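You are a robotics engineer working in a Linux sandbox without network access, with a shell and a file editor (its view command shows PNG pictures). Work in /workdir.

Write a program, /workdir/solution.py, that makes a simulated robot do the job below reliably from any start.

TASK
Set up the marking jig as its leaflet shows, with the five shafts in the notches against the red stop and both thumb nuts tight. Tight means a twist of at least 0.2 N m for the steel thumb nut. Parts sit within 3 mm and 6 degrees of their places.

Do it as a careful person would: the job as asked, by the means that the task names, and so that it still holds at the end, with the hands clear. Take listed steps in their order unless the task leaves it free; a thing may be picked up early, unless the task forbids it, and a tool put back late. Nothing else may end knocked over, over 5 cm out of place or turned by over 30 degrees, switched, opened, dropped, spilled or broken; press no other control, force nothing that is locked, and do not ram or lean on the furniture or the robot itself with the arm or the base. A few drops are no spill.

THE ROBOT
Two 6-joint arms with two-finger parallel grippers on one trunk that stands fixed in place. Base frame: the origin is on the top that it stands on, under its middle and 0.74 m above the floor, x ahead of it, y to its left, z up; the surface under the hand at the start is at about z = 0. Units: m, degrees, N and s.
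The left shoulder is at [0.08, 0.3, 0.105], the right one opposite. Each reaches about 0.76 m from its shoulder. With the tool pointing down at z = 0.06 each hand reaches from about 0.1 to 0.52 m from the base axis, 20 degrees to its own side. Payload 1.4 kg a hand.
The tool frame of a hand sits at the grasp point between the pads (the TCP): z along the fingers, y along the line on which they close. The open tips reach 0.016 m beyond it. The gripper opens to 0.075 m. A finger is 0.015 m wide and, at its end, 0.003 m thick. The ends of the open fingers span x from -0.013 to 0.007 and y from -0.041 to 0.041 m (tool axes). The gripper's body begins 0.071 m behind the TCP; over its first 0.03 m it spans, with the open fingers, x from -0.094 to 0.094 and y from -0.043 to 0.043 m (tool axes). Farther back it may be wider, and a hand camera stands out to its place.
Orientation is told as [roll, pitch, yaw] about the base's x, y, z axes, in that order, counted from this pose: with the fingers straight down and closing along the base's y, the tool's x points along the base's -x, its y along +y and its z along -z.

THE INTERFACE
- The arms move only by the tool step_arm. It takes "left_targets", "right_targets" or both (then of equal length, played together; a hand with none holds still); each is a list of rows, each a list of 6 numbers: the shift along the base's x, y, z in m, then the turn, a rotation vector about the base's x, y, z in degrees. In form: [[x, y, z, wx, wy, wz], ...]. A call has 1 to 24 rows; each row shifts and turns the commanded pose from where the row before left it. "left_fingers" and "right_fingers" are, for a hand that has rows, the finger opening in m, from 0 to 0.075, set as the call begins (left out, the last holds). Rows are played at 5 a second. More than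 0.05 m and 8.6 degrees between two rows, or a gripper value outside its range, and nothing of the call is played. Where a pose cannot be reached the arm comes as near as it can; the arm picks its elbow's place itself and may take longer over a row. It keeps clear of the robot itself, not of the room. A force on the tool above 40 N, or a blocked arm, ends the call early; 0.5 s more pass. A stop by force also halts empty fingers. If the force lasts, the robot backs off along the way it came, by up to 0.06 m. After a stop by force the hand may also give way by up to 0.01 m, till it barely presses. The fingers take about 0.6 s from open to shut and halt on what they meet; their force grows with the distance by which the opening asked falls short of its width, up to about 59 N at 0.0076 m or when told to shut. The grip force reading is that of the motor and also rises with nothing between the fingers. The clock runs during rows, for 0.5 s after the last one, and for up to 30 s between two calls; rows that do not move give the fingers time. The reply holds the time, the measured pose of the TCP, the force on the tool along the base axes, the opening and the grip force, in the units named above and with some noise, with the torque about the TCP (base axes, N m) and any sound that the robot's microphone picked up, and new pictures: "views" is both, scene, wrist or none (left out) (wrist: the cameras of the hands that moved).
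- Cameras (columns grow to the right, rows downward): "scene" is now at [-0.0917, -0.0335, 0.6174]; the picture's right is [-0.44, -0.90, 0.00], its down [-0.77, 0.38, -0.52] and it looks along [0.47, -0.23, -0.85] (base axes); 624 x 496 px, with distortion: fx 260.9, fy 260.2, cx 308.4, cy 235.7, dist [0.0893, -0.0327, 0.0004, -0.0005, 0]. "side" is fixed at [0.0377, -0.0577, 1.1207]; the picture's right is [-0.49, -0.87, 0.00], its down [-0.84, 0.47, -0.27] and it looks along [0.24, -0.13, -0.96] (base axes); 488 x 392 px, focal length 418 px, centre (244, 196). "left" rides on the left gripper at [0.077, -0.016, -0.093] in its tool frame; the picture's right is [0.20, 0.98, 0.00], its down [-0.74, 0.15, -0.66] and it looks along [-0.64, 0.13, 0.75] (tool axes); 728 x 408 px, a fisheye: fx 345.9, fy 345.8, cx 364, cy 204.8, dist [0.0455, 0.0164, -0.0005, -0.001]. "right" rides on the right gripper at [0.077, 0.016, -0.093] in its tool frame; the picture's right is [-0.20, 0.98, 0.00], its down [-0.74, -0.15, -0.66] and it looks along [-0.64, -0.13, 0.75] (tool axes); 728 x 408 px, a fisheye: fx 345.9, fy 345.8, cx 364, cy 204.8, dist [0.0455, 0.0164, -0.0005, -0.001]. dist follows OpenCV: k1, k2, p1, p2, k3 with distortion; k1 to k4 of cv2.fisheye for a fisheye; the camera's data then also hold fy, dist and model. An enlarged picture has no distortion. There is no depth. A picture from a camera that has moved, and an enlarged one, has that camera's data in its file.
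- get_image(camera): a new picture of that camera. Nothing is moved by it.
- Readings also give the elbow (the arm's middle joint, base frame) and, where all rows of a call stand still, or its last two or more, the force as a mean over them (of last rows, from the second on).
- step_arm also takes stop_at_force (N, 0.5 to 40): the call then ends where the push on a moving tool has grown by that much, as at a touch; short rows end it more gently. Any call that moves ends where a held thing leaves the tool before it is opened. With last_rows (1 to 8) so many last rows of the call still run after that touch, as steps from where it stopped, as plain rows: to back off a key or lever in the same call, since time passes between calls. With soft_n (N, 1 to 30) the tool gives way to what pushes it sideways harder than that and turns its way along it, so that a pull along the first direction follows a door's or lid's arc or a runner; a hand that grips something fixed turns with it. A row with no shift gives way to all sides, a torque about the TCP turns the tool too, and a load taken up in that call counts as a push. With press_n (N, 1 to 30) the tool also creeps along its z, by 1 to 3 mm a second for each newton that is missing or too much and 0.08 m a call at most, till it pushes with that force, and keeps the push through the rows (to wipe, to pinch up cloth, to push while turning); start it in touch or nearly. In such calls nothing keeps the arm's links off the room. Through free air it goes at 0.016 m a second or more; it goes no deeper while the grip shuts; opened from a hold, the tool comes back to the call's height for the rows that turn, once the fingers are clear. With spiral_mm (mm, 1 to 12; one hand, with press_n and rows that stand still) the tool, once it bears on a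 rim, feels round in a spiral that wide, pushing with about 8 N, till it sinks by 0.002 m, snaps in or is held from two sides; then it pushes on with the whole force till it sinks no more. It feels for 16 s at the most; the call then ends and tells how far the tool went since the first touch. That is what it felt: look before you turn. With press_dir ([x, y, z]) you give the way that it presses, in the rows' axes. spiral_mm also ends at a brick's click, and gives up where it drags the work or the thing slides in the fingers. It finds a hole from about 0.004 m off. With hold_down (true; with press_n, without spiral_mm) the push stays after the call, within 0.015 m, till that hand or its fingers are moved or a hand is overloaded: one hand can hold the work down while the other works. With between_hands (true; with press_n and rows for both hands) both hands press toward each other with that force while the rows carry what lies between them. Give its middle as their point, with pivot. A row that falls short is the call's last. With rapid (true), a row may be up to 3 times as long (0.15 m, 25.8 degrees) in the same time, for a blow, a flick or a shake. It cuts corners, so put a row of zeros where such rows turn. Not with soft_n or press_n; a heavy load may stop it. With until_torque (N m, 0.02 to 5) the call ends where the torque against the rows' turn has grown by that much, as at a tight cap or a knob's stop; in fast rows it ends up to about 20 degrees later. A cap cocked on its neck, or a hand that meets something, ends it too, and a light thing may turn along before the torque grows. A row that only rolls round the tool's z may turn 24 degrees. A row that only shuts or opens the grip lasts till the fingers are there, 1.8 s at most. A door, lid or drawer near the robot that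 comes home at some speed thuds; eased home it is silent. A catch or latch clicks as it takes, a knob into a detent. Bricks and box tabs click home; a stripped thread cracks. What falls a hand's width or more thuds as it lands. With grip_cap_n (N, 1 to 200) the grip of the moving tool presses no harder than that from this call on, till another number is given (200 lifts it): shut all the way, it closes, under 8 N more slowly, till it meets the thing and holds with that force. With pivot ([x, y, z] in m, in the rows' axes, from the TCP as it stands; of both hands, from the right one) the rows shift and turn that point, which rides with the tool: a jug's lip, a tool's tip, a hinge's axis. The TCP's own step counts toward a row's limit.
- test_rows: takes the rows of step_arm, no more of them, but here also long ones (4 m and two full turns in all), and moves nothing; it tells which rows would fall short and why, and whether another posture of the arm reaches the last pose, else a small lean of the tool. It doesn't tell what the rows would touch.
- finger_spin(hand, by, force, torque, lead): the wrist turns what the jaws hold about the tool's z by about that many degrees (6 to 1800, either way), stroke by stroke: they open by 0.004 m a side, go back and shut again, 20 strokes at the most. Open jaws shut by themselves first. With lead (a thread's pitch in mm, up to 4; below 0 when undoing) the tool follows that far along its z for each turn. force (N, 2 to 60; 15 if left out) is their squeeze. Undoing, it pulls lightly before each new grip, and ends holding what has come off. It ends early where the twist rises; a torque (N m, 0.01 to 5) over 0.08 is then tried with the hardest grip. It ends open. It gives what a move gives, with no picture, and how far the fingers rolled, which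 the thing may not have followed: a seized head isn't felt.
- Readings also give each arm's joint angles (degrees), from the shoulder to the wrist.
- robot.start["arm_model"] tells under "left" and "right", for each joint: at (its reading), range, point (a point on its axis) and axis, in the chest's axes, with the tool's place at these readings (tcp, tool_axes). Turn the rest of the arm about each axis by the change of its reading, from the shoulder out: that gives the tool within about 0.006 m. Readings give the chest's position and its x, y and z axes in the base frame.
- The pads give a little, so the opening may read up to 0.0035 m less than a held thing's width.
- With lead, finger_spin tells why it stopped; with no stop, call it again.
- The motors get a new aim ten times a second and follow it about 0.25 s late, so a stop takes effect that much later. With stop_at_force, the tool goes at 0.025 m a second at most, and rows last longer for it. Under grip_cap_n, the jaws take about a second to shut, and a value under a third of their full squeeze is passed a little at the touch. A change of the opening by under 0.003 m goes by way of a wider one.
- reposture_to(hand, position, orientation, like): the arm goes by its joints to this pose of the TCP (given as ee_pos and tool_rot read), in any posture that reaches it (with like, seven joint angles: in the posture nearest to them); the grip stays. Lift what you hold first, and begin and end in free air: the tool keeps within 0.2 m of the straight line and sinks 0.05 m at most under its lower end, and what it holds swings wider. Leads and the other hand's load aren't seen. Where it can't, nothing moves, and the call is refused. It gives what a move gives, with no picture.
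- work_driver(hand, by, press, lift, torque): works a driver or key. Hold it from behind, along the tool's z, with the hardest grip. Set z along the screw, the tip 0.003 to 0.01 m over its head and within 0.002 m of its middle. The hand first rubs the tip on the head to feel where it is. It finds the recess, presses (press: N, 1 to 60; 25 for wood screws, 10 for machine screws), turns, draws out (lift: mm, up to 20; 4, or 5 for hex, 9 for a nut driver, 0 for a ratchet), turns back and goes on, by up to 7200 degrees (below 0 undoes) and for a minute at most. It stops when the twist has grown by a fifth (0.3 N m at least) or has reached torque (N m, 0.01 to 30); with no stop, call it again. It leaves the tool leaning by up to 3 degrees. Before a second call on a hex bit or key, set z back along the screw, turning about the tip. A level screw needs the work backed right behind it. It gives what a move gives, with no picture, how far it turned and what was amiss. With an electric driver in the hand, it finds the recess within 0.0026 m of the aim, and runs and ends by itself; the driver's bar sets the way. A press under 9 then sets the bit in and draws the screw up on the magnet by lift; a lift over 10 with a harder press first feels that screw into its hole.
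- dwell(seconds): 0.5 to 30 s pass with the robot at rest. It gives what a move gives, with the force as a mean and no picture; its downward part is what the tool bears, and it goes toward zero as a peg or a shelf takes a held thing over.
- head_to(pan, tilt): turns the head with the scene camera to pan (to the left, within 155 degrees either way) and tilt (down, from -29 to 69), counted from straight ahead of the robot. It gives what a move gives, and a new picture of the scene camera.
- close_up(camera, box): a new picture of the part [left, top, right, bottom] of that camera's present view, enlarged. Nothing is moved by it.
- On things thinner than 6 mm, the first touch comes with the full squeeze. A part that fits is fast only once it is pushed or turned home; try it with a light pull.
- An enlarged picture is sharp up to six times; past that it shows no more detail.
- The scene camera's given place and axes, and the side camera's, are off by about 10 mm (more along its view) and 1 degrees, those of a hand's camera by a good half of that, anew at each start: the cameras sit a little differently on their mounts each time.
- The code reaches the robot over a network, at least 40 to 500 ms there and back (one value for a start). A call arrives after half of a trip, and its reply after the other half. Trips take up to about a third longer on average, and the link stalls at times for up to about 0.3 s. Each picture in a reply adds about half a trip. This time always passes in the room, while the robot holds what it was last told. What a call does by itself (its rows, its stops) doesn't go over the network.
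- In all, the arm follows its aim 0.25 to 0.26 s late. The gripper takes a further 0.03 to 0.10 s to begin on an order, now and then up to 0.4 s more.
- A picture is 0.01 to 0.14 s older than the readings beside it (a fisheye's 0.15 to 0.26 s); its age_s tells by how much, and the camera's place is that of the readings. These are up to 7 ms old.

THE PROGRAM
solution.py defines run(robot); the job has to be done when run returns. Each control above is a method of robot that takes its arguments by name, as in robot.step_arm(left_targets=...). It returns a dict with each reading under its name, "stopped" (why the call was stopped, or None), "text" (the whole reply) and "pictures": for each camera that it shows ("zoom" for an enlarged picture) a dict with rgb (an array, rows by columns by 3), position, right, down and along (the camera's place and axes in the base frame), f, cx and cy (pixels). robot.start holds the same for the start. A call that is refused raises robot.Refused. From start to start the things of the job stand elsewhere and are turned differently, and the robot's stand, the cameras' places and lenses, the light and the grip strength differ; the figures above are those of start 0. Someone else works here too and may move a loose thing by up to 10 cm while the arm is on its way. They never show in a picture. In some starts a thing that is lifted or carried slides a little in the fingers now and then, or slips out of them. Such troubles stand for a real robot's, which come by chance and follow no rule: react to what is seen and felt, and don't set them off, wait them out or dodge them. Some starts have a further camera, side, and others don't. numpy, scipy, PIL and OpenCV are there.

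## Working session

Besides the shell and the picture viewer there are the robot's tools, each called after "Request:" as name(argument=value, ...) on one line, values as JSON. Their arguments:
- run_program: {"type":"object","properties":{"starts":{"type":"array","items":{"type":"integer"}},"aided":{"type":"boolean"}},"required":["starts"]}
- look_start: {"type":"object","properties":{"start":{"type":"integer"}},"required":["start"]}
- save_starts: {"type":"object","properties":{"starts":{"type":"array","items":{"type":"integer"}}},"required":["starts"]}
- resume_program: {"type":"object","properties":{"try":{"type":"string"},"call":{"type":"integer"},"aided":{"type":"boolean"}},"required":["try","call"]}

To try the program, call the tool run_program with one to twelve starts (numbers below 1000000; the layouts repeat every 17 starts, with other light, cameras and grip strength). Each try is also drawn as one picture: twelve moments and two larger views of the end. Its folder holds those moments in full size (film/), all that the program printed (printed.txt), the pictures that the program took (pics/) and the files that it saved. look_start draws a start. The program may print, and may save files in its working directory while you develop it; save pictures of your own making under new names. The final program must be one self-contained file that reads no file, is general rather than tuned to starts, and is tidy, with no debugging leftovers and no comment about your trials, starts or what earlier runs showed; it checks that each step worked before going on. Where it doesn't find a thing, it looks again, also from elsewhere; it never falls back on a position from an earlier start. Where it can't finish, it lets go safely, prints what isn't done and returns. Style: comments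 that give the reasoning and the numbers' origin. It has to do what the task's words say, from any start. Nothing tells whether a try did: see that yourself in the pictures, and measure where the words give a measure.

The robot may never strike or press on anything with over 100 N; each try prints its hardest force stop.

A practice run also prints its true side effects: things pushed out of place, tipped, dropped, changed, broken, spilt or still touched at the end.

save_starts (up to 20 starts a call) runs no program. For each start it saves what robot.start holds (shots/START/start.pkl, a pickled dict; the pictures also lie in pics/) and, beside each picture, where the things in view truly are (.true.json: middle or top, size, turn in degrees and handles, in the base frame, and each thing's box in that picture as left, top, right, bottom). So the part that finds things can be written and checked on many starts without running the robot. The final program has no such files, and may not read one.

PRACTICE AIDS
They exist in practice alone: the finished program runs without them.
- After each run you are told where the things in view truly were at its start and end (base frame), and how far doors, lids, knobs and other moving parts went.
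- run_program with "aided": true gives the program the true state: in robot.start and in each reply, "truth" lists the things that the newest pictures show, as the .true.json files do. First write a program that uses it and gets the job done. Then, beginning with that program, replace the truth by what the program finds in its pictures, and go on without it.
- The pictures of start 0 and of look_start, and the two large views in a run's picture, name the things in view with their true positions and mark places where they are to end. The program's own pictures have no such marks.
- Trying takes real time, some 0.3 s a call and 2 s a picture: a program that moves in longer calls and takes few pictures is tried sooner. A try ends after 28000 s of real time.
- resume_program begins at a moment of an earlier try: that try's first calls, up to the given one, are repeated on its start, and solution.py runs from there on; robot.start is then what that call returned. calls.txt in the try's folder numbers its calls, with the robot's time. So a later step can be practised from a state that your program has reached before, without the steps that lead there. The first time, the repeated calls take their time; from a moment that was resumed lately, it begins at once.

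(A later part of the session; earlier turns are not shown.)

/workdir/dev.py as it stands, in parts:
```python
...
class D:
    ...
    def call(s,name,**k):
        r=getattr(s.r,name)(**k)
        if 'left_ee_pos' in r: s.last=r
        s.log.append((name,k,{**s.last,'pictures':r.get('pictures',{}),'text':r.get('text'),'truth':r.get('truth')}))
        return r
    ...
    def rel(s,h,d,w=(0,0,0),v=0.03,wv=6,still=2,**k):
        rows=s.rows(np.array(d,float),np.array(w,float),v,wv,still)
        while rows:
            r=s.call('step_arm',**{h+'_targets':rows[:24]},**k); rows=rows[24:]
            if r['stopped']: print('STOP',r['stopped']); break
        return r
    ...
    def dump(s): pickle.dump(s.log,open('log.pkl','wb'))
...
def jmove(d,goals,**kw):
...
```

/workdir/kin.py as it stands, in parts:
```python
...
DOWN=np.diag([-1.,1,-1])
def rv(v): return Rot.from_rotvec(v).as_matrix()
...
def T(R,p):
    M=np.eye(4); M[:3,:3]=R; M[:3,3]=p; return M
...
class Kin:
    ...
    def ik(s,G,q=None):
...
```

View /workdir/v/a.png

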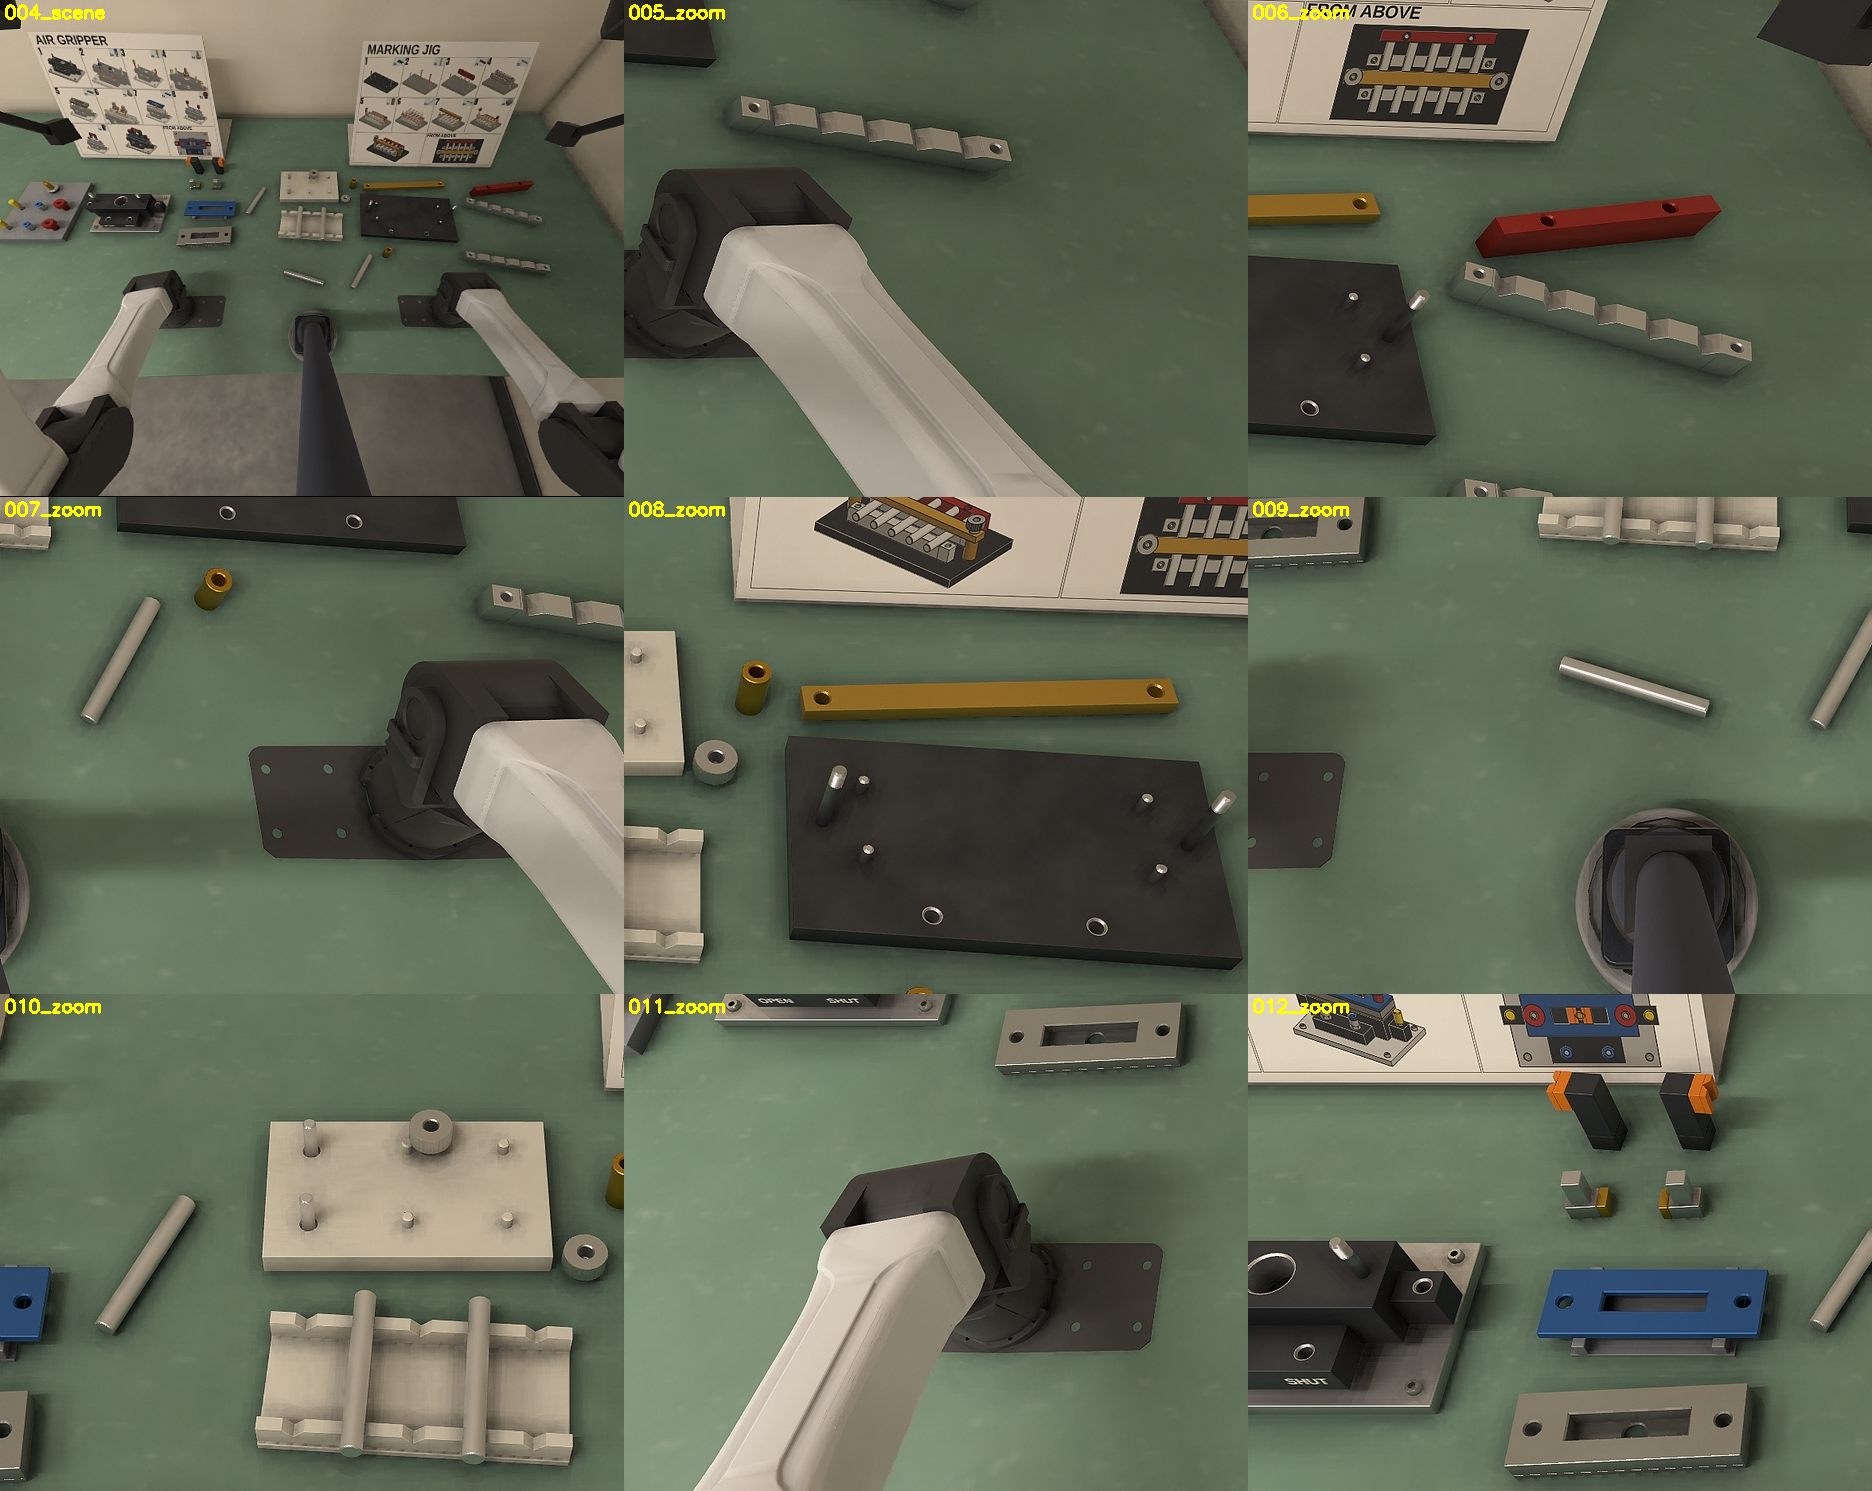

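```bash
cd /workdir; cat > solution.py <<'E'
import sys; sys.path.insert(0,'/workdir')
from dev import *
BASE={'left':np.array([0.06,0.3]),'right':np.array([0.06,-0.3])}
PARK=[0,-54,102,22,90,0]; MID=[0,-20,110,60,90,0]
def Rz(a): return rv([0,0,a])
def run(robot):
    d=D(robot); t=time.time(); rng=np.random.default_rng(1)
    jmove(d,{h:MID for h in BASE}); jmove(d,{h:PARK for h in BASE})
    r=d.call('head_to',pan=0,tilt=60); p=r['pictures']['scene']; truth=r['truth']
    R=np.array([p['right'],p['down'],p['along']]).T
    for y in (-0.56,-0.28,0,0.28):
        for x in (0.13,0.42):
            P=np.array([[x+a,y+b+0.05,0] for a in(-.165,.165) for b in (-.17,.17)])
            uv=cv2.projectPoints((P-p['position'])@R,np.zeros(3),np.zeros(3),np.array([[p['f'],0,p['cx']],[0,p['fy'],p['cy']],[0,0,1.]]),np.array(p['dist']))[0][:,0]
            lo=np.maximum(uv.min(0),0); hi=np.minimum(uv.max(0),[624,496])
            r=d.call('close_up',camera='scene',box=[int(v) for v in (*lo,*hi)])
    pl=[t for t in truth if t['name']=='jig plate'][0]
    for h in BASE:
        jmove(d,{h:MID})
        def view(c,z,tilt,yaw,box,side=0):
            v=np.array(c[:2])-BASE[h]; az=np.arctan2(v[1],v[0])
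            for tl in range(tilt,36,5):
                G=T(Rz(az)@rv([0,-np.radians(tl),0])@rv([np.radians(side),0,0])@Rz(np.radians(yaw))@DOWN,[c[0],c[1],z]); q,e=d.kin[h].ik(G,np.radians([np.degrees(az)*(1 if h=='right' else -1),20,80,70,90,0]))
                if e<1e-3 and q[3]<1.48:
                    jmove(d,{h:np.degrees(q)}); d.call('close_up',camera=h,box=box); return True
        n=0
        for i in range(14):
            c=np.array(pl['centre'][:2])+rng.uniform(-0.05,0.05,2)
            if c[0]>0.42: c[0]=0.42
            if view(c,rng.uniform(0.105,0.13),int(rng.choice([0,0,0,10,20])),rng.uniform(-95,95),[114,0,614,408],rng.uniform(-10,10)): n+=1
            if n==8: break
        for t in truth:
            c=np.array(t['centre'][:2]); other='left' if h=='right' else 'right'
            if np.linalg.norm(c-BASE[h])<=np.linalg.norm(c-BASE[other]) and t['name']!='jig plate' and np.hypot(*c)>0.16 and np.linalg.norm(c-BASE[h])>0.17:
                v=c-BASE[h]; v/=np.linalg.norm(v)
                view(c-0.04*v,0.1,10 if c[0]>0.42 else 0,0,[164,0,564,400])
        jmove(d,{h:MID})
        for w in (0.075,0.04,0.012):
            d.rel(h,[0,0,0],still=4,**{h+'_fingers':w}); d.call('close_up',camera=h,box=[114,0,614,408])
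        jmove(d,{h:PARK})
    d.dump()
E
```

```text
(no output)
```

Request:
run_program(starts=[0,1,2,3,4,5,6,7,8,9,10,11], aided=true)

```text
start 0: the program ran to its end; ended at 121 s after 87 calls; force stops 0; side effects: none; picture: runs/005_start0/film.png
truly, at the start (base frame, m): jig plate middle [0.31, -0.259, 0.033], turned 85.0 degrees; locating dowel middle [0.392, 0.063, 0.021], turned -90.0 degrees; brass sleeve middle [0.2, -0.19, 0.016], turned -47.0 degrees; notched rail middle [0.176, -0.466, 0.011], turned -101.0 degrees; locating dowel middle [0.448, 0.063, 0.021], turned -90.0 degrees; brass sleeve middle [0.423, -0.124, 0.016], turned 50.0 degrees; notched rail middle [0.325, -0.51, 0.011], turned -111.0 degrees; red stop middle [0.402, -0.536, 0.014], turned -83.0 degrees; clamp bar middle [0.422, -0.271, 0.006], turned -88.0 degrees; steel shaft middle [0.369, 0.157, 0.006], turned 67.0 degrees; steel shaft middle [0.286, 0.032, 0.02], turned -94.0 degrees; steel shaft middle [0.136, 0.019, 0.006], turned -18.0 degrees; steel shaft middle [0.282, -0.032, 0.02], turned -94.0 degrees; steel shaft middle [0.153, -0.124, 0.006], turned 58.0 degrees; steel thumb nut middle [0.368, -0.097, 0.01], turned 133.0 degrees; steel thumb nut middle [0.451, -0.009, 0.024], turned 157.0 degrees
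truly, at the end (base frame, m): jig plate middle [0.31, -0.259, 0.033], turned 85.0 degrees; locating dowel middle [0.392, 0.063, 0.021], turned -90.0 degrees; brass sleeve middle [0.2, -0.19, 0.016], turned -47.0 degrees; notched rail middle [0.176, -0.466, 0.011], turned -101.0 degrees; locating dowel middle [0.448, 0.063, 0.021], turned -90.0 degrees; brass sleeve middle [0.423, -0.124, 0.016], turned 50.0 degrees; notched rail middle [0.325, -0.51, 0.011], turned -111.0 degrees; red stop middle [0.402, -0.536, 0.014], turned -83.0 degrees; clamp bar middle [0.422, -0.271, 0.006], turned -88.0 degrees; steel shaft middle [0.369, 0.157, 0.006], turned 67.0 degrees; steel shaft middle [0.286, 0.032, 0.02], turned -94.0 degrees; steel shaft middle [0.136, 0.019, 0.006], turned -18.0 degrees; steel shaft middle [0.282, -0.032, 0.02], turned -94.0 degrees; steel shaft middle [0.153, -0.124, 0.006], turned 58.0 degrees; steel thumb nut middle [0.368, -0.097, 0.01], turned 133.0 degrees; steel thumb nut middle [0.451, -0.009, 0.024], turned 157.0 degrees

start 1: the program ran to its end; ended at 140 s after 87 calls; force stops 0; side effects: none; picture: runs/005_start1/film.png
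truly, at the start (base frame, m): jig plate middle [0.383, -0.01, 0.033], turned 179.0 degrees; locating dowel middle [0.394, 0.365, 0.021], turned -87.0 degrees; brass sleeve middle [0.349, 0.131, 0.016], turned -150.0 degrees; notched rail middle [0.07, -0.155, 0.011], turned 165.0 degrees; locating dowel middle [0.449, 0.367, 0.021], turned -87.0 degrees; brass sleeve middle [0.517, 0.293, 0.016], turned 12.0 degrees; notched rail middle [0.305, -0.206, 0.011], turned 50.0 degrees; red stop middle [0.49, -0.185, 0.014], turned -84.0 degrees; clamp bar middle [0.183, 0.054, 0.006], turned -108.0 degrees; steel shaft middle [0.303, 0.361, 0.02], turned -100.0 degrees; steel shaft middle [0.294, 0.446, 0.006], turned -20.0 degrees; steel shaft middle [0.291, 0.298, 0.02], turned -100.0 degrees; steel shaft middle [0.286, 0.267, 0.02], turned -100.0 degrees; steel shaft middle [0.159, 0.246, 0.006], turned -171.0 degrees; steel thumb nut middle [0.324, 0.191, 0.01], turned -178.0 degrees; steel thumb nut middle [0.448, 0.181, 0.01], turned 167.0 degrees
truly, at the end (base frame, m): jig plate middle [0.383, -0.01, 0.033], turned 179.0 degrees; locating dowel middle [0.394, 0.365, 0.021], turned -87.0 degrees; brass sleeve middle [0.349, 0.131, 0.016], turned -150.0 degrees; notched rail middle [0.07, -0.155, 0.011], turned 165.0 degrees; locating dowel middle [0.449, 0.367, 0.021], turned -87.0 degrees; brass sleeve middle [0.517, 0.293, 0.016], turned 12.0 degrees; notched rail middle [0.305, -0.206, 0.011], turned 50.0 degrees; red stop middle [0.49, -0.185, 0.014], turned -84.0 degrees; clamp bar middle [0.183, 0.054, 0.006], turned -108.0 degrees; steel shaft middle [0.303, 0.361, 0.02], turned -100.0 degrees; steel shaft middle [0.294, 0.446, 0.006], turned -20.0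 degrees; steel shaft middle [0.291, 0.298, 0.02], turned -100.0 degrees; steel shaft middle [0.286, 0.267, 0.02], turned -100.0 degrees; steel shaft middle [0.159, 0.246, 0.006], turned -171.0 degrees; steel thumb nut middle [0.324, 0.191, 0.01], turned -178.0 degrees; steel thumb nut middle [0.448, 0.181, 0.01], turned 167.0 degrees

start 2: the program ran to its end; ended at 120 s after 85 calls; force stops 0; side effects: none; picture: runs/005_start2/film.png
truly, at the start (base frame, m): jig plate middle [0.325, -0.14, 0.033], turned -90.0 degrees; locating dowel middle [0.392, 0.163, 0.021], turned -90.0 degrees; brass sleeve middle [0.456, -0.085, 0.016], turned -23.0 degrees; notched rail middle [0.177, -0.208, 0.011], turned 115.0 degrees; locating dowel middle [0.448, 0.163, 0.021], turned -90.0 degrees; brass sleeve middle [0.509, 0.218, 0.016], turned 93.0 degrees; notched rail middle [0.201, -0.474, 0.011], turned 103.0 degrees; red stop middle [0.435, -0.396, 0.014], turned 110.0 degrees; clamp bar middle [0.441, -0.14, 0.006], turned 99.0 degrees; steel shaft middle [0.089, 0.067, 0.006], turned -1.0 degrees; steel shaft middle [0.182, 0.238, 0.006], turned -93.0 degrees; steel shaft middle [0.293, 0.1, 0.02], turned -95.0 degrees; steel shaft middle [0.29, 0.068, 0.02], turned -95.0 degrees; steel shaft middle [0.287, 0.036, 0.02], turned -95.0 degrees; steel thumb nut middle [0.381, 0.039, 0.024], turned 57.0 degrees; steel thumb nut middle [0.488, -0.029, 0.01], turned 55.0 degrees
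truly, at the end (base frame, m): jig plate middle [0.325, -0.14, 0.033], turned -90.0 degrees; locating dowel middle [0.392, 0.163, 0.021], turned -90.0 degrees; brass sleeve middle [0.456, -0.085, 0.016], turned -23.0 degrees; notched rail middle [0.177, -0.208, 0.011], turned 115.0 degrees; locating dowel middle [0.448, 0.163, 0.021], turned -90.0 degrees; brass sleeve middle [0.509, 0.218, 0.016], turned 93.0 degrees; notched rail middle [0.201, -0.474, 0.011], turned 103.0 degrees; red stop middle [0.435, -0.396, 0.014], turned 110.0 degrees; clamp bar middle [0.441, -0.14, 0.006], turned 99.0 degrees; steel shaft middle [0.089, 0.067, 0.006], turned -1.0 degrees; steel shaft middle [0.182, 0.238, 0.006], turned -93.0 degrees; steel shaft middle [0.293, 0.1, 0.02], turned -95.0 degrees; steel shaft middle [0.29, 0.068, 0.02], turned -95.0 degrees; steel shaft middle [0.287, 0.036, 0.02], turned -95.0 degrees; steel thumb nut middle [0.381, 0.039, 0.024], turned 57.0 degrees; steel thumb nut middle [0.488, -0.029, 0.01], turned 55.0 degrees

start 3: the program ran to its end; ended at 105 s after 89 calls; force stops 0; side effects: none; picture: runs/005_start3/film.png
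truly, at the start (base frame, m): jig plate middle [0.325, 0.06, 0.033], turned -90.0 degrees; locating dowel middle [0.406, 0.352, 0.021], turned -90.0 degrees; brass sleeve middle [0.331, 0.217, 0.016], turned 122.0 degrees; notched rail middle [0.198, -0.213, 0.011], turned 46.0 degrees; locating dowel middle [0.462, 0.352, 0.021], turned -90.0 degrees; brass sleeve middle [0.5, 0.428, 0.016], turned 71.0 degrees; notched rail middle [0.305, -0.228, 0.011], turned -87.0 degrees; red stop middle [0.381, -0.224, 0.014], turned -98.0 degrees; clamp bar middle [0.452, -0.012, 0.006], turned -92.0 degrees; steel shaft middle [0.346, 0.347, 0.006], turned -173.0 degrees; steel shaft middle [0.28, 0.337, 0.02], turned -90.0 degrees; steel shaft middle [0.232, 0.305, 0.018], turned 93.0 degrees; steel shaft middle [0.28, 0.273, 0.02], turned -90.0 degrees; steel shaft middle [0.198, 0.071, 0.006], turned -139.0 degrees; steel thumb nut middle [0.389, 0.252, 0.024], turned 170.0 degrees; steel thumb nut middle [0.492, 0.19, 0.011], turned -105.0 degrees
truly, at the end (base frame, m): jig plate middle [0.325, 0.06, 0.033], turned -90.0 degrees; locating dowel middle [0.406, 0.352, 0.021], turned -90.0 degrees; brass sleeve middle [0.331, 0.217, 0.016], turned 122.0 degrees; notched rail middle [0.198, -0.213, 0.011], turned 46.0 degrees; locating dowel middle [0.462, 0.352, 0.021], turned -90.0 degrees; brass sleeve middle [0.5, 0.428, 0.016], turned 71.0 degrees; notched rail middle [0.305, -0.228, 0.011], turned -87.0 degrees; red stop middle [0.381, -0.224, 0.014], turned -98.0 degrees; clamp bar middle [0.452, -0.012, 0.006], turned -92.0 degrees; steel shaft middle [0.346, 0.347, 0.006], turned -173.0 degrees; steel shaft middle [0.28, 0.337, 0.02], turned -90.0 degrees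; steel shaft middle [0.232, 0.305, 0.018], turned 93.0 degrees; steel shaft middle [0.28, 0.273, 0.02], turned -90.0 degrees; steel shaft middle [0.198, 0.071, 0.006], turned -139.0 degrees; steel thumb nut middle [0.389, 0.252, 0.024], turned 170.0 degrees; steel thumb nut middle [0.492, 0.19, 0.011], turned -105.0 degrees

start 4: the program ran to its end; ended at 102 s after 85 calls; force stops 0; side effects: none; picture: runs/005_start4/film.png
truly, at the start (base frame, m): jig plate middle [0.257, 0.047, 0.033], turned 178.0 degrees; locating dowel middle [0.398, 0.398, 0.021], turned -82.0 degrees; brass sleeve middle [0.502, 0.336, 0.016], turned -37.0 degrees; notched rail middle [0.346, -0.199, 0.011], turned 113.0 degrees; locating dowel middle [0.453, 0.405, 0.021], turned -82.0 degrees; brass sleeve middle [0.322, 0.437, 0.016], turned -153.0 degrees; notched rail middle [0.114, -0.139, 0.011], turned -56.0 degrees; red stop middle [0.438, -0.18, 0.014], turned -96.0 degrees; clamp bar middle [0.431, 0.037, 0.006], turned -83.0 degrees; steel shaft middle [0.29, 0.365, 0.02], turned -94.0 degrees; steel shaft middle [0.288, 0.333, 0.02], turned -94.0 degrees; steel shaft middle [0.169, 0.283, 0.006], turned 49.0 degrees; steel shaft middle [0.283, 0.269, 0.02], turned -94.0 degrees; steel shaft middle [0.178, 0.179, 0.006], turned -139.0 degrees; steel thumb nut middle [0.395, 0.243, 0.011], turned 149.0 degrees; steel thumb nut middle [0.469, 0.29, 0.024], turned 98.0 degrees
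truly, at the end (base frame, m): jig plate middle [0.257, 0.047, 0.033], turned 178.0 degrees; locating dowel middle [0.398, 0.398, 0.021], turned -82.0 degrees; brass sleeve middle [0.502, 0.336, 0.016], turned -37.0 degrees; notched rail middle [0.346, -0.199, 0.011], turned 113.0 degrees; locating dowel middle [0.453, 0.405, 0.021], turned -82.0 degrees; brass sleeve middle [0.322, 0.437, 0.016], turned -153.0 degrees; notched rail middle [0.114, -0.139, 0.011], turned -56.0 degrees; red stop middle [0.438, -0.18, 0.014], turned -96.0 degrees; clamp bar middle [0.431, 0.037, 0.006], turned -83.0 degrees; steel shaft middle [0.29, 0.365, 0.02], turned -94.0 degrees; steel shaft middle [0.288, 0.333, 0.02], turned -94.0 degrees; steel shaft middle [0.169, 0.283, 0.006], turned 49.0 degrees; steel shaft middle [0.283, 0.269, 0.02], turned -94.0 degrees; steel shaft middle [0.178, 0.179, 0.006], turned -139.0 degrees; steel thumb nut middle [0.395, 0.243, 0.011], turned 149.0 degrees; steel thumb nut middle [0.469, 0.29, 0.024], turned 98.0 degrees

start 5: the program ran to its end; ended at 129 s after 89 calls; force stops 0; side effects: none; picture: runs/005_start5/film.png
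truly, at the start (base frame, m): jig plate middle [0.325, -0.24, 0.033], turned -90.0 degrees; locating dowel middle [0.397, 0.065, 0.021], turned -89.0 degrees; brass sleeve middle [0.436, -0.177, 0.016], turned -69.0 degrees; notched rail middle [0.146, -0.447, 0.011], turned -143.0 degrees; locating dowel middle [0.453, 0.065, 0.021], turned -89.0 degrees; brass sleeve middle [0.346, 0.071, 0.016], turned -83.0 degrees; notched rail middle [0.344, -0.478, 0.011], turned -95.0 degrees; red stop middle [0.407, -0.496, 0.014], turned -106.0 degrees; clamp bar middle [0.486, -0.304, 0.006], turned 90.0 degrees; steel shaft middle [0.291, 0.172, 0.006], turned 98.0 degrees; steel shaft middle [0.115, -0.026, 0.006], turned 136.0 degrees; steel shaft middle [0.266, 0.023, 0.02], turned -85.0 degrees; steel shaft middle [0.269, -0.008, 0.02], turned -85.0 degrees; steel shaft middle [0.272, -0.04, 0.02], turned -85.0 degrees; steel thumb nut middle [0.422, -0.059, 0.024], turned -32.0 degrees; steel thumb nut middle [0.512, -0.056, 0.015], turned -22.0 degrees
truly, at the end (base frame, m): jig plate middle [0.325, -0.24, 0.033], turned -90.0 degrees; locating dowel middle [0.397, 0.065, 0.021], turned -89.0 degrees; brass sleeve middle [0.436, -0.177, 0.016], turned -69.0 degrees; notched rail middle [0.146, -0.447, 0.011], turned -143.0 degrees; locating dowel middle [0.453, 0.065, 0.021], turned -89.0 degrees; brass sleeve middle [0.346, 0.071, 0.016], turned -83.0 degrees; notched rail middle [0.344, -0.478, 0.011], turned -95.0 degrees; red stop middle [0.407, -0.496, 0.014], turned -106.0 degrees; clamp bar middle [0.486, -0.304, 0.006], turned 90.0 degrees; steel shaft middle [0.291, 0.172, 0.006], turned 98.0 degrees; steel shaft middle [0.115, -0.026, 0.006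], turned 136.0 degrees; steel shaft middle [0.266, 0.023, 0.02], turned -85.0 degrees; steel shaft middle [0.269, -0.008, 0.02], turned -85.0 degrees; steel shaft middle [0.272, -0.04, 0.02], turned -85.0 degrees; steel thumb nut middle [0.422, -0.059, 0.024], turned -32.0 degrees; steel thumb nut middle [0.512, -0.056, 0.015], turned -22.0 degrees

start 6: the program ran to its end; ended at 122 s after 85 calls; force stops 0; side effects: none; picture: runs/005_start6/film.png
truly, at the start (base frame, m): jig plate middle [0.325, -0.14, 0.033], turned -90.0 degrees; locating dowel middle [0.371, 0.164, 0.021], turned -86.0 degrees; brass sleeve middle [0.399, 0.205, 0.016], turned -111.0 degrees; notched rail middle [0.168, -0.174, 0.011], turned 99.0 degrees; locating dowel middle [0.427, 0.168, 0.021], turned -86.0 degrees; brass sleeve middle [0.456, 0.092, 0.03], turned -124.0 degrees; notched rail middle [0.197, -0.37, 0.011], turned -51.0 degrees; red stop middle [0.418, -0.447, 0.014], turned -137.0 degrees; clamp bar middle [0.438, -0.128, 0.006], turned -97.0 degrees; steel shaft middle [0.284, 0.258, 0.009], turned -157.0 degrees; steel shaft middle [0.279, 0.172, 0.02], turned -92.0 degrees; steel shaft middle [0.278, 0.14, 0.02], turned -92.0 degrees; steel shaft middle [0.277, 0.108, 0.02], turned -92.0 degrees; steel shaft middle [0.143, 0.037, 0.006], turned 133.0 degrees; steel thumb nut middle [0.387, 0.057, 0.024], turned 145.0 degrees; steel thumb nut middle [0.435, 0.053, 0.024], turned 94.0 degrees
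truly, at the end (base frame, m): jig plate middle [0.325, -0.14, 0.033], turned -90.0 degrees; locating dowel middle [0.371, 0.164, 0.021], turned -86.0 degrees; brass sleeve middle [0.399, 0.205, 0.016], turned -111.0 degrees; notched rail middle [0.168, -0.174, 0.011], turned 99.0 degrees; locating dowel middle [0.427, 0.168, 0.021], turned -86.0 degrees; brass sleeve middle [0.456, 0.092, 0.03], turned -124.0 degrees; notched rail middle [0.197, -0.37, 0.011], turned -51.0 degrees; red stop middle [0.418, -0.447, 0.014], turned -137.0 degrees; clamp bar middle [0.438, -0.128, 0.006], turned -97.0 degrees; steel shaft middle [0.284, 0.258, 0.009], turned -157.0 degrees; steel shaft middle [0.279, 0.172, 0.02], turned -92.0 degrees; steel shaft middle [0.278, 0.14, 0.02], turned -92.0 degrees; steel shaft middle [0.277, 0.108, 0.02], turned -92.0 degrees; steel shaft middle [0.143, 0.037, 0.006], turned 133.0 degrees; steel thumb nut middle [0.387, 0.057, 0.024], turned 145.0 degrees; steel thumb nut middle [0.435, 0.053, 0.024], turned 94.0 degrees

start 7: the program ran to its end; ended at 118 s after 89 calls; force stops 0; side effects: none; picture: runs/005_start7/film.png
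truly, at the start (base frame, m): jig plate middle [0.264, -0.208, 0.033], turned -4.0 degrees; locating dowel middle [0.388, 0.066, 0.021], turned -92.0 degrees; brass sleeve middle [0.443, -0.247, 0.016], turned -65.0 degrees; notched rail middle [0.175, -0.497, 0.011], turned 65.0 degrees; locating dowel middle [0.444, 0.065, 0.021], turned -92.0 degrees; brass sleeve middle [0.414, 0.141, 0.016], turned -34.0 degrees; notched rail middle [0.255, -0.447, 0.011], turned -93.0 degrees; red stop middle [0.412, -0.555, 0.014], turned 95.0 degrees; clamp bar middle [0.265, -0.315, 0.006], turned 175.0 degrees; steel shaft middle [0.225, 0.116, 0.006], turned 108.0 degrees; steel shaft middle [0.082, -0.075, 0.006], turned 171.0 degrees; steel shaft middle [0.28, 0.005, 0.02], turned -90.0 degrees; steel shaft middle [0.218, -0.099, 0.006], turned -103.0 degrees; steel shaft middle [0.28, -0.059, 0.02], turned -90.0 degrees; steel thumb nut middle [0.416, -0.074, 0.024], turned 172.0 degrees; steel thumb nut middle [0.486, -0.113, 0.01], turned -153.0 degrees
truly, at the end (base frame, m): jig plate middle [0.264, -0.208, 0.033], turned -4.0 degrees; locating dowel middle [0.388, 0.066, 0.021], turned -92.0 degrees; brass sleeve middle [0.443, -0.247, 0.016], turned -65.0 degrees; notched rail middle [0.175, -0.497, 0.011], turned 65.0 degrees; locating dowel middle [0.444, 0.065, 0.021], turned -92.0 degrees; brass sleeve middle [0.414, 0.141, 0.016], turned -34.0 degrees; notched rail middle [0.255, -0.447, 0.011], turned -93.0 degrees; red stop middle [0.412, -0.555, 0.014], turned 95.0 degrees; clamp bar middle [0.265, -0.315, 0.006], turned 175.0 degrees; steel shaft middle [0.225, 0.116, 0.006], turned 108.0 degrees; steel shaft middle [0.082, -0.075, 0.006], turned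 171.0 degrees; steel shaft middle [0.28, 0.005, 0.02], turned -90.0 degrees; steel shaft middle [0.218, -0.099, 0.006], turned -103.0 degrees; steel shaft middle [0.28, -0.059, 0.02], turned -90.0 degrees; steel thumb nut middle [0.416, -0.074, 0.024], turned 172.0 degrees; steel thumb nut middle [0.486, -0.113, 0.01], turned -153.0 degrees

start 8: the program ran to its end; ended at 133 s after 83 calls; force stops 0; side effects: none; picture: runs/005_start8/film.png
truly, at the start (base frame, m): jig plate middle [0.25, -0.298, 0.033], turned 175.0 degrees; locating dowel middle [0.377, -0.047, 0.021], turned -79.0 degrees; brass sleeve middle [0.393, 0.035, 0.016], turned -128.0 degrees; notched rail middle [0.399, -0.673, 0.011], turned 19.0 degrees; locating dowel middle [0.432, -0.037, 0.021], turned -79.0 degrees; brass sleeve middle [0.217, 0.031, 0.016], turned 120.0 degrees; notched rail middle [0.108, -0.542, 0.011], turned 117.0 degrees; red stop middle [0.305, -0.556, 0.014], turned 18.0 degrees; clamp bar middle [0.46, -0.436, 0.006], turned -83.0 degrees; steel shaft middle [0.211, -0.041, 0.02], turned -107.0 degrees; steel shaft middle [0.201, -0.072, 0.02], turned -107.0 degrees; steel shaft middle [0.192, -0.102, 0.02], turned -107.0 degrees; steel shaft middle [0.182, -0.133, 0.02], turned -107.0 degrees; steel shaft middle [0.173, -0.164, 0.02], turned -107.0 degrees; steel thumb nut middle [0.441, -0.162, 0.024], turned 81.0 degrees; steel thumb nut middle [0.468, -0.243, 0.01], turned -155.0 degrees
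truly, at the end (base frame, m): jig plate middle [0.25, -0.298, 0.033], turned 175.0 degrees; locating dowel middle [0.377, -0.047, 0.021], turned -79.0 degrees; brass sleeve middle [0.393, 0.035, 0.016], turned -128.0 degrees; notched rail middle [0.399, -0.673, 0.011], turned 19.0 degrees; locating dowel middle [0.432, -0.037, 0.021], turned -79.0 degrees; brass sleeve middle [0.217, 0.031, 0.016], turned 120.0 degrees; notched rail middle [0.108, -0.542, 0.011], turned 117.0 degrees; red stop middle [0.305, -0.556, 0.014], turned 18.0 degrees; clamp bar middle [0.46, -0.436, 0.006], turned -83.0 degrees; steel shaft middle [0.211, -0.041, 0.02], turned -107.0 degrees; steel shaft middle [0.201, -0.072, 0.02], turned -107.0 degrees; steel shaft middle [0.192, -0.102, 0.02], turned -107.0 degrees; steel shaft middle [0.182, -0.133, 0.02], turned -107.0 degrees; steel shaft middle [0.173, -0.164, 0.02], turned -107.0 degrees; steel thumb nut middle [0.441, -0.162, 0.024], turned 81.0 degrees; steel thumb nut middle [0.468, -0.243, 0.01], turned -155.0 degrees

start 9: the program ran to its end; ended at 134 s after 89 calls; force stops 0; side effects: none; picture: runs/005_start9/film.png
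truly, at the start (base frame, m): jig plate middle [0.188, 0.045, 0.033], turned -90.0 degrees; locating dowel middle [0.387, 0.401, 0.021], turned -80.0 degrees; brass sleeve middle [0.395, 0.054, 0.016], turned -100.0 degrees; notched rail middle [0.117, -0.136, 0.011], turned 14.0 degrees; locating dowel middle [0.442, 0.411, 0.021], turned -80.0 degrees; brass sleeve middle [0.468, -0.068, 0.016], turned -68.0 degrees; notched rail middle [0.35, 0.009, 0.011], turned -95.0 degrees; red stop middle [0.495, -0.257, 0.014], turned 21.0 degrees; clamp bar middle [0.436, -0.042, 0.006], turned 87.0 degrees; steel shaft middle [0.285, 0.421, 0.006], turned -123.0 degrees; steel shaft middle [0.28, 0.337, 0.02], turned -90.0 degrees; steel shaft middle [0.18, 0.344, 0.006], turned -154.0 degrees; steel shaft middle [0.28, 0.273, 0.02], turned -90.0 degrees; steel shaft middle [0.361, 0.151, 0.006], turned -100.0 degrees; steel thumb nut middle [0.342, 0.289, 0.01], turned 173.0 degrees; steel thumb nut middle [0.456, 0.165, 0.01], turned -30.0 degrees
truly, at the end (base frame, m): jig plate middle [0.188, 0.045, 0.033], turned -90.0 degrees; locating dowel middle [0.387, 0.401, 0.021], turned -80.0 degrees; brass sleeve middle [0.395, 0.054, 0.016], turned -100.0 degrees; notched rail middle [0.117, -0.136, 0.011], turned 14.0 degrees; locating dowel middle [0.442, 0.411, 0.021], turned -80.0 degrees; brass sleeve middle [0.468, -0.068, 0.016], turned -68.0 degrees; notched rail middle [0.35, 0.009, 0.011], turned -95.0 degrees; red stop middle [0.495, -0.257, 0.014], turned 21.0 degrees; clamp bar middle [0.436, -0.042, 0.006], turned 87.0 degrees; steel shaft middle [0.285, 0.421, 0.006], turned -123.0 degrees; steel shaft middle [0.28, 0.337, 0.02], turned -90.0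 degrees; steel shaft middle [0.18, 0.344, 0.006], turned -154.0 degrees; steel shaft middle [0.28, 0.273, 0.02], turned -90.0 degrees; steel shaft middle [0.361, 0.151, 0.006], turned -100.0 degrees; steel thumb nut middle [0.342, 0.289, 0.01], turned 173.0 degrees; steel thumb nut middle [0.456, 0.165, 0.01], turned -30.0 degrees

start 10: the program ran to its end; ended at 100 s after 83 calls; force stops 0; side effects: none; picture: runs/005_start10/film.png
truly, at the start (base frame, m): jig plate middle [0.275, -0.09, 0.033], turned -90.0 degrees; locating dowel middle [0.365, 0.24, 0.021], turned -103.0 degrees; brass sleeve middle [0.143, -0.105, 0.016], turned 101.0 degrees; notched rail middle [0.068, -0.136, 0.011], turned -100.0 degrees; locating dowel middle [0.419, 0.227, 0.021], turned -103.0 degrees; brass sleeve middle [0.182, -0.06, 0.016], turned 30.0 degrees; notched rail middle [0.373, -0.428, 0.011], turned 94.0 degrees; red stop middle [0.222, -0.321, 0.014], turned -77.0 degrees; clamp bar middle [0.417, -0.115, 0.006], turned -82.0 degrees; steel shaft middle [0.021, 0.136, 0.006], turned -63.0 degrees; steel shaft middle [0.18, 0.287, 0.006], turned 124.0 degrees; steel shaft middle [0.229, 0.155, 0.02], turned -90.0 degrees; steel shaft middle [0.23, 0.123, 0.02], turned -90.0 degrees; steel shaft middle [0.23, 0.091, 0.02], turned -90.0 degrees; steel thumb nut middle [0.298, 0.17, 0.01], turned 0.0 degrees; steel thumb nut middle [0.413, 0.153, 0.024], turned -27.0 degrees
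truly, at the end (base frame, m): jig plate middle [0.275, -0.09, 0.033], turned -90.0 degrees; locating dowel middle [0.365, 0.24, 0.021], turned -103.0 degrees; brass sleeve middle [0.143, -0.105, 0.016], turned 101.0 degrees; notched rail middle [0.068, -0.136, 0.011], turned -100.0 degrees; locating dowel middle [0.419, 0.227, 0.021], turned -103.0 degrees; brass sleeve middle [0.182, -0.06, 0.016], turned 30.0 degrees; notched rail middle [0.373, -0.428, 0.011], turned 94.0 degrees; red stop middle [0.222, -0.321, 0.014], turned -77.0 degrees; clamp bar middle [0.417, -0.115, 0.006], turned -82.0 degrees; steel shaft middle [0.021, 0.136, 0.006], turned -63.0 degrees; steel shaft middle [0.18, 0.287, 0.006], turned 124.0 degrees; steel shaft middle [0.229, 0.155, 0.02], turned -90.0 degrees; steel shaft middle [0.23, 0.123, 0.02], turned -90.0 degrees; steel shaft middle [0.23, 0.091, 0.02], turned -90.0 degrees; steel thumb nut middle [0.298, 0.17, 0.01], turned 0.0 degrees; steel thumb nut middle [0.413, 0.153, 0.024], turned -27.0 degrees

start 11: the program ran to its end; ended at 110 s after 87 calls; force stops 0; side effects: none; picture: runs/005_start11/film.png
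truly, at the start (base frame, m): jig plate middle [0.325, -0.14, 0.033], turned -90.0 degrees; locating dowel middle [0.38, 0.157, 0.021], turned -88.0 degrees; brass sleeve middle [0.235, -0.061, 0.016], turned 166.0 degrees; notched rail middle [0.223, -0.429, 0.011], turned 97.0 degrees; locating dowel middle [0.436, 0.159, 0.021], turned -88.0 degrees; brass sleeve middle [0.516, 0.226, 0.016], turned -137.0 degrees; notched rail middle [0.288, -0.415, 0.011], turned -90.0 degrees; red stop middle [0.389, -0.357, 0.014], turned -90.0 degrees; clamp bar middle [0.44, -0.257, 0.006], turned 98.0 degrees; steel shaft middle [0.106, 0.141, 0.006], turned -45.0 degrees; steel shaft middle [0.28, 0.123, 0.02], turned -90.0 degrees; steel shaft middle [0.28, 0.091, 0.02], turned -90.0 degrees; steel shaft middle [0.28, 0.059, 0.02], turned -90.0 degrees; steel shaft middle [0.125, -0.016, 0.006], turned 17.0 degrees; steel thumb nut middle [0.385, 0.041, 0.024], turned 92.0 degrees; steel thumb nut middle [0.46, 0.031, 0.024], turned 10.0 degrees
truly, at the end (base frame, m): jig plate middle [0.325, -0.14, 0.033], turned -90.0 degrees; locating dowel middle [0.38, 0.157, 0.021], turned -88.0 degrees; brass sleeve middle [0.235, -0.061, 0.016], turned 166.0 degrees; notched rail middle [0.223, -0.429, 0.011], turned 97.0 degrees; locating dowel middle [0.436, 0.159, 0.021], turned -88.0 degrees; brass sleeve middle [0.516, 0.226, 0.016], turned -137.0 degrees; notched rail middle [0.288, -0.415, 0.011], turned -90.0 degrees; red stop middle [0.389, -0.357, 0.014], turned -90.0 degrees; clamp bar middle [0.44, -0.257, 0.006], turned 98.0 degrees; steel shaft middle [0.106, 0.141, 0.006], turned -45.0 degrees; steel shaft middle [0.28, 0.123, 0.02], turned -90.0 degrees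; steel shaft middle [0.28, 0.091, 0.02], turned -90.0 degrees; steel shaft middle [0.28, 0.059, 0.02], turned -90.0 degrees; steel shaft middle [0.125, -0.016, 0.006], turned 17.0 degrees; steel thumb nut middle [0.385, 0.041, 0.024], turned 92.0 degrees; steel thumb nut middle [0.46, 0.031, 0.024], turned 10.0 degrees
```

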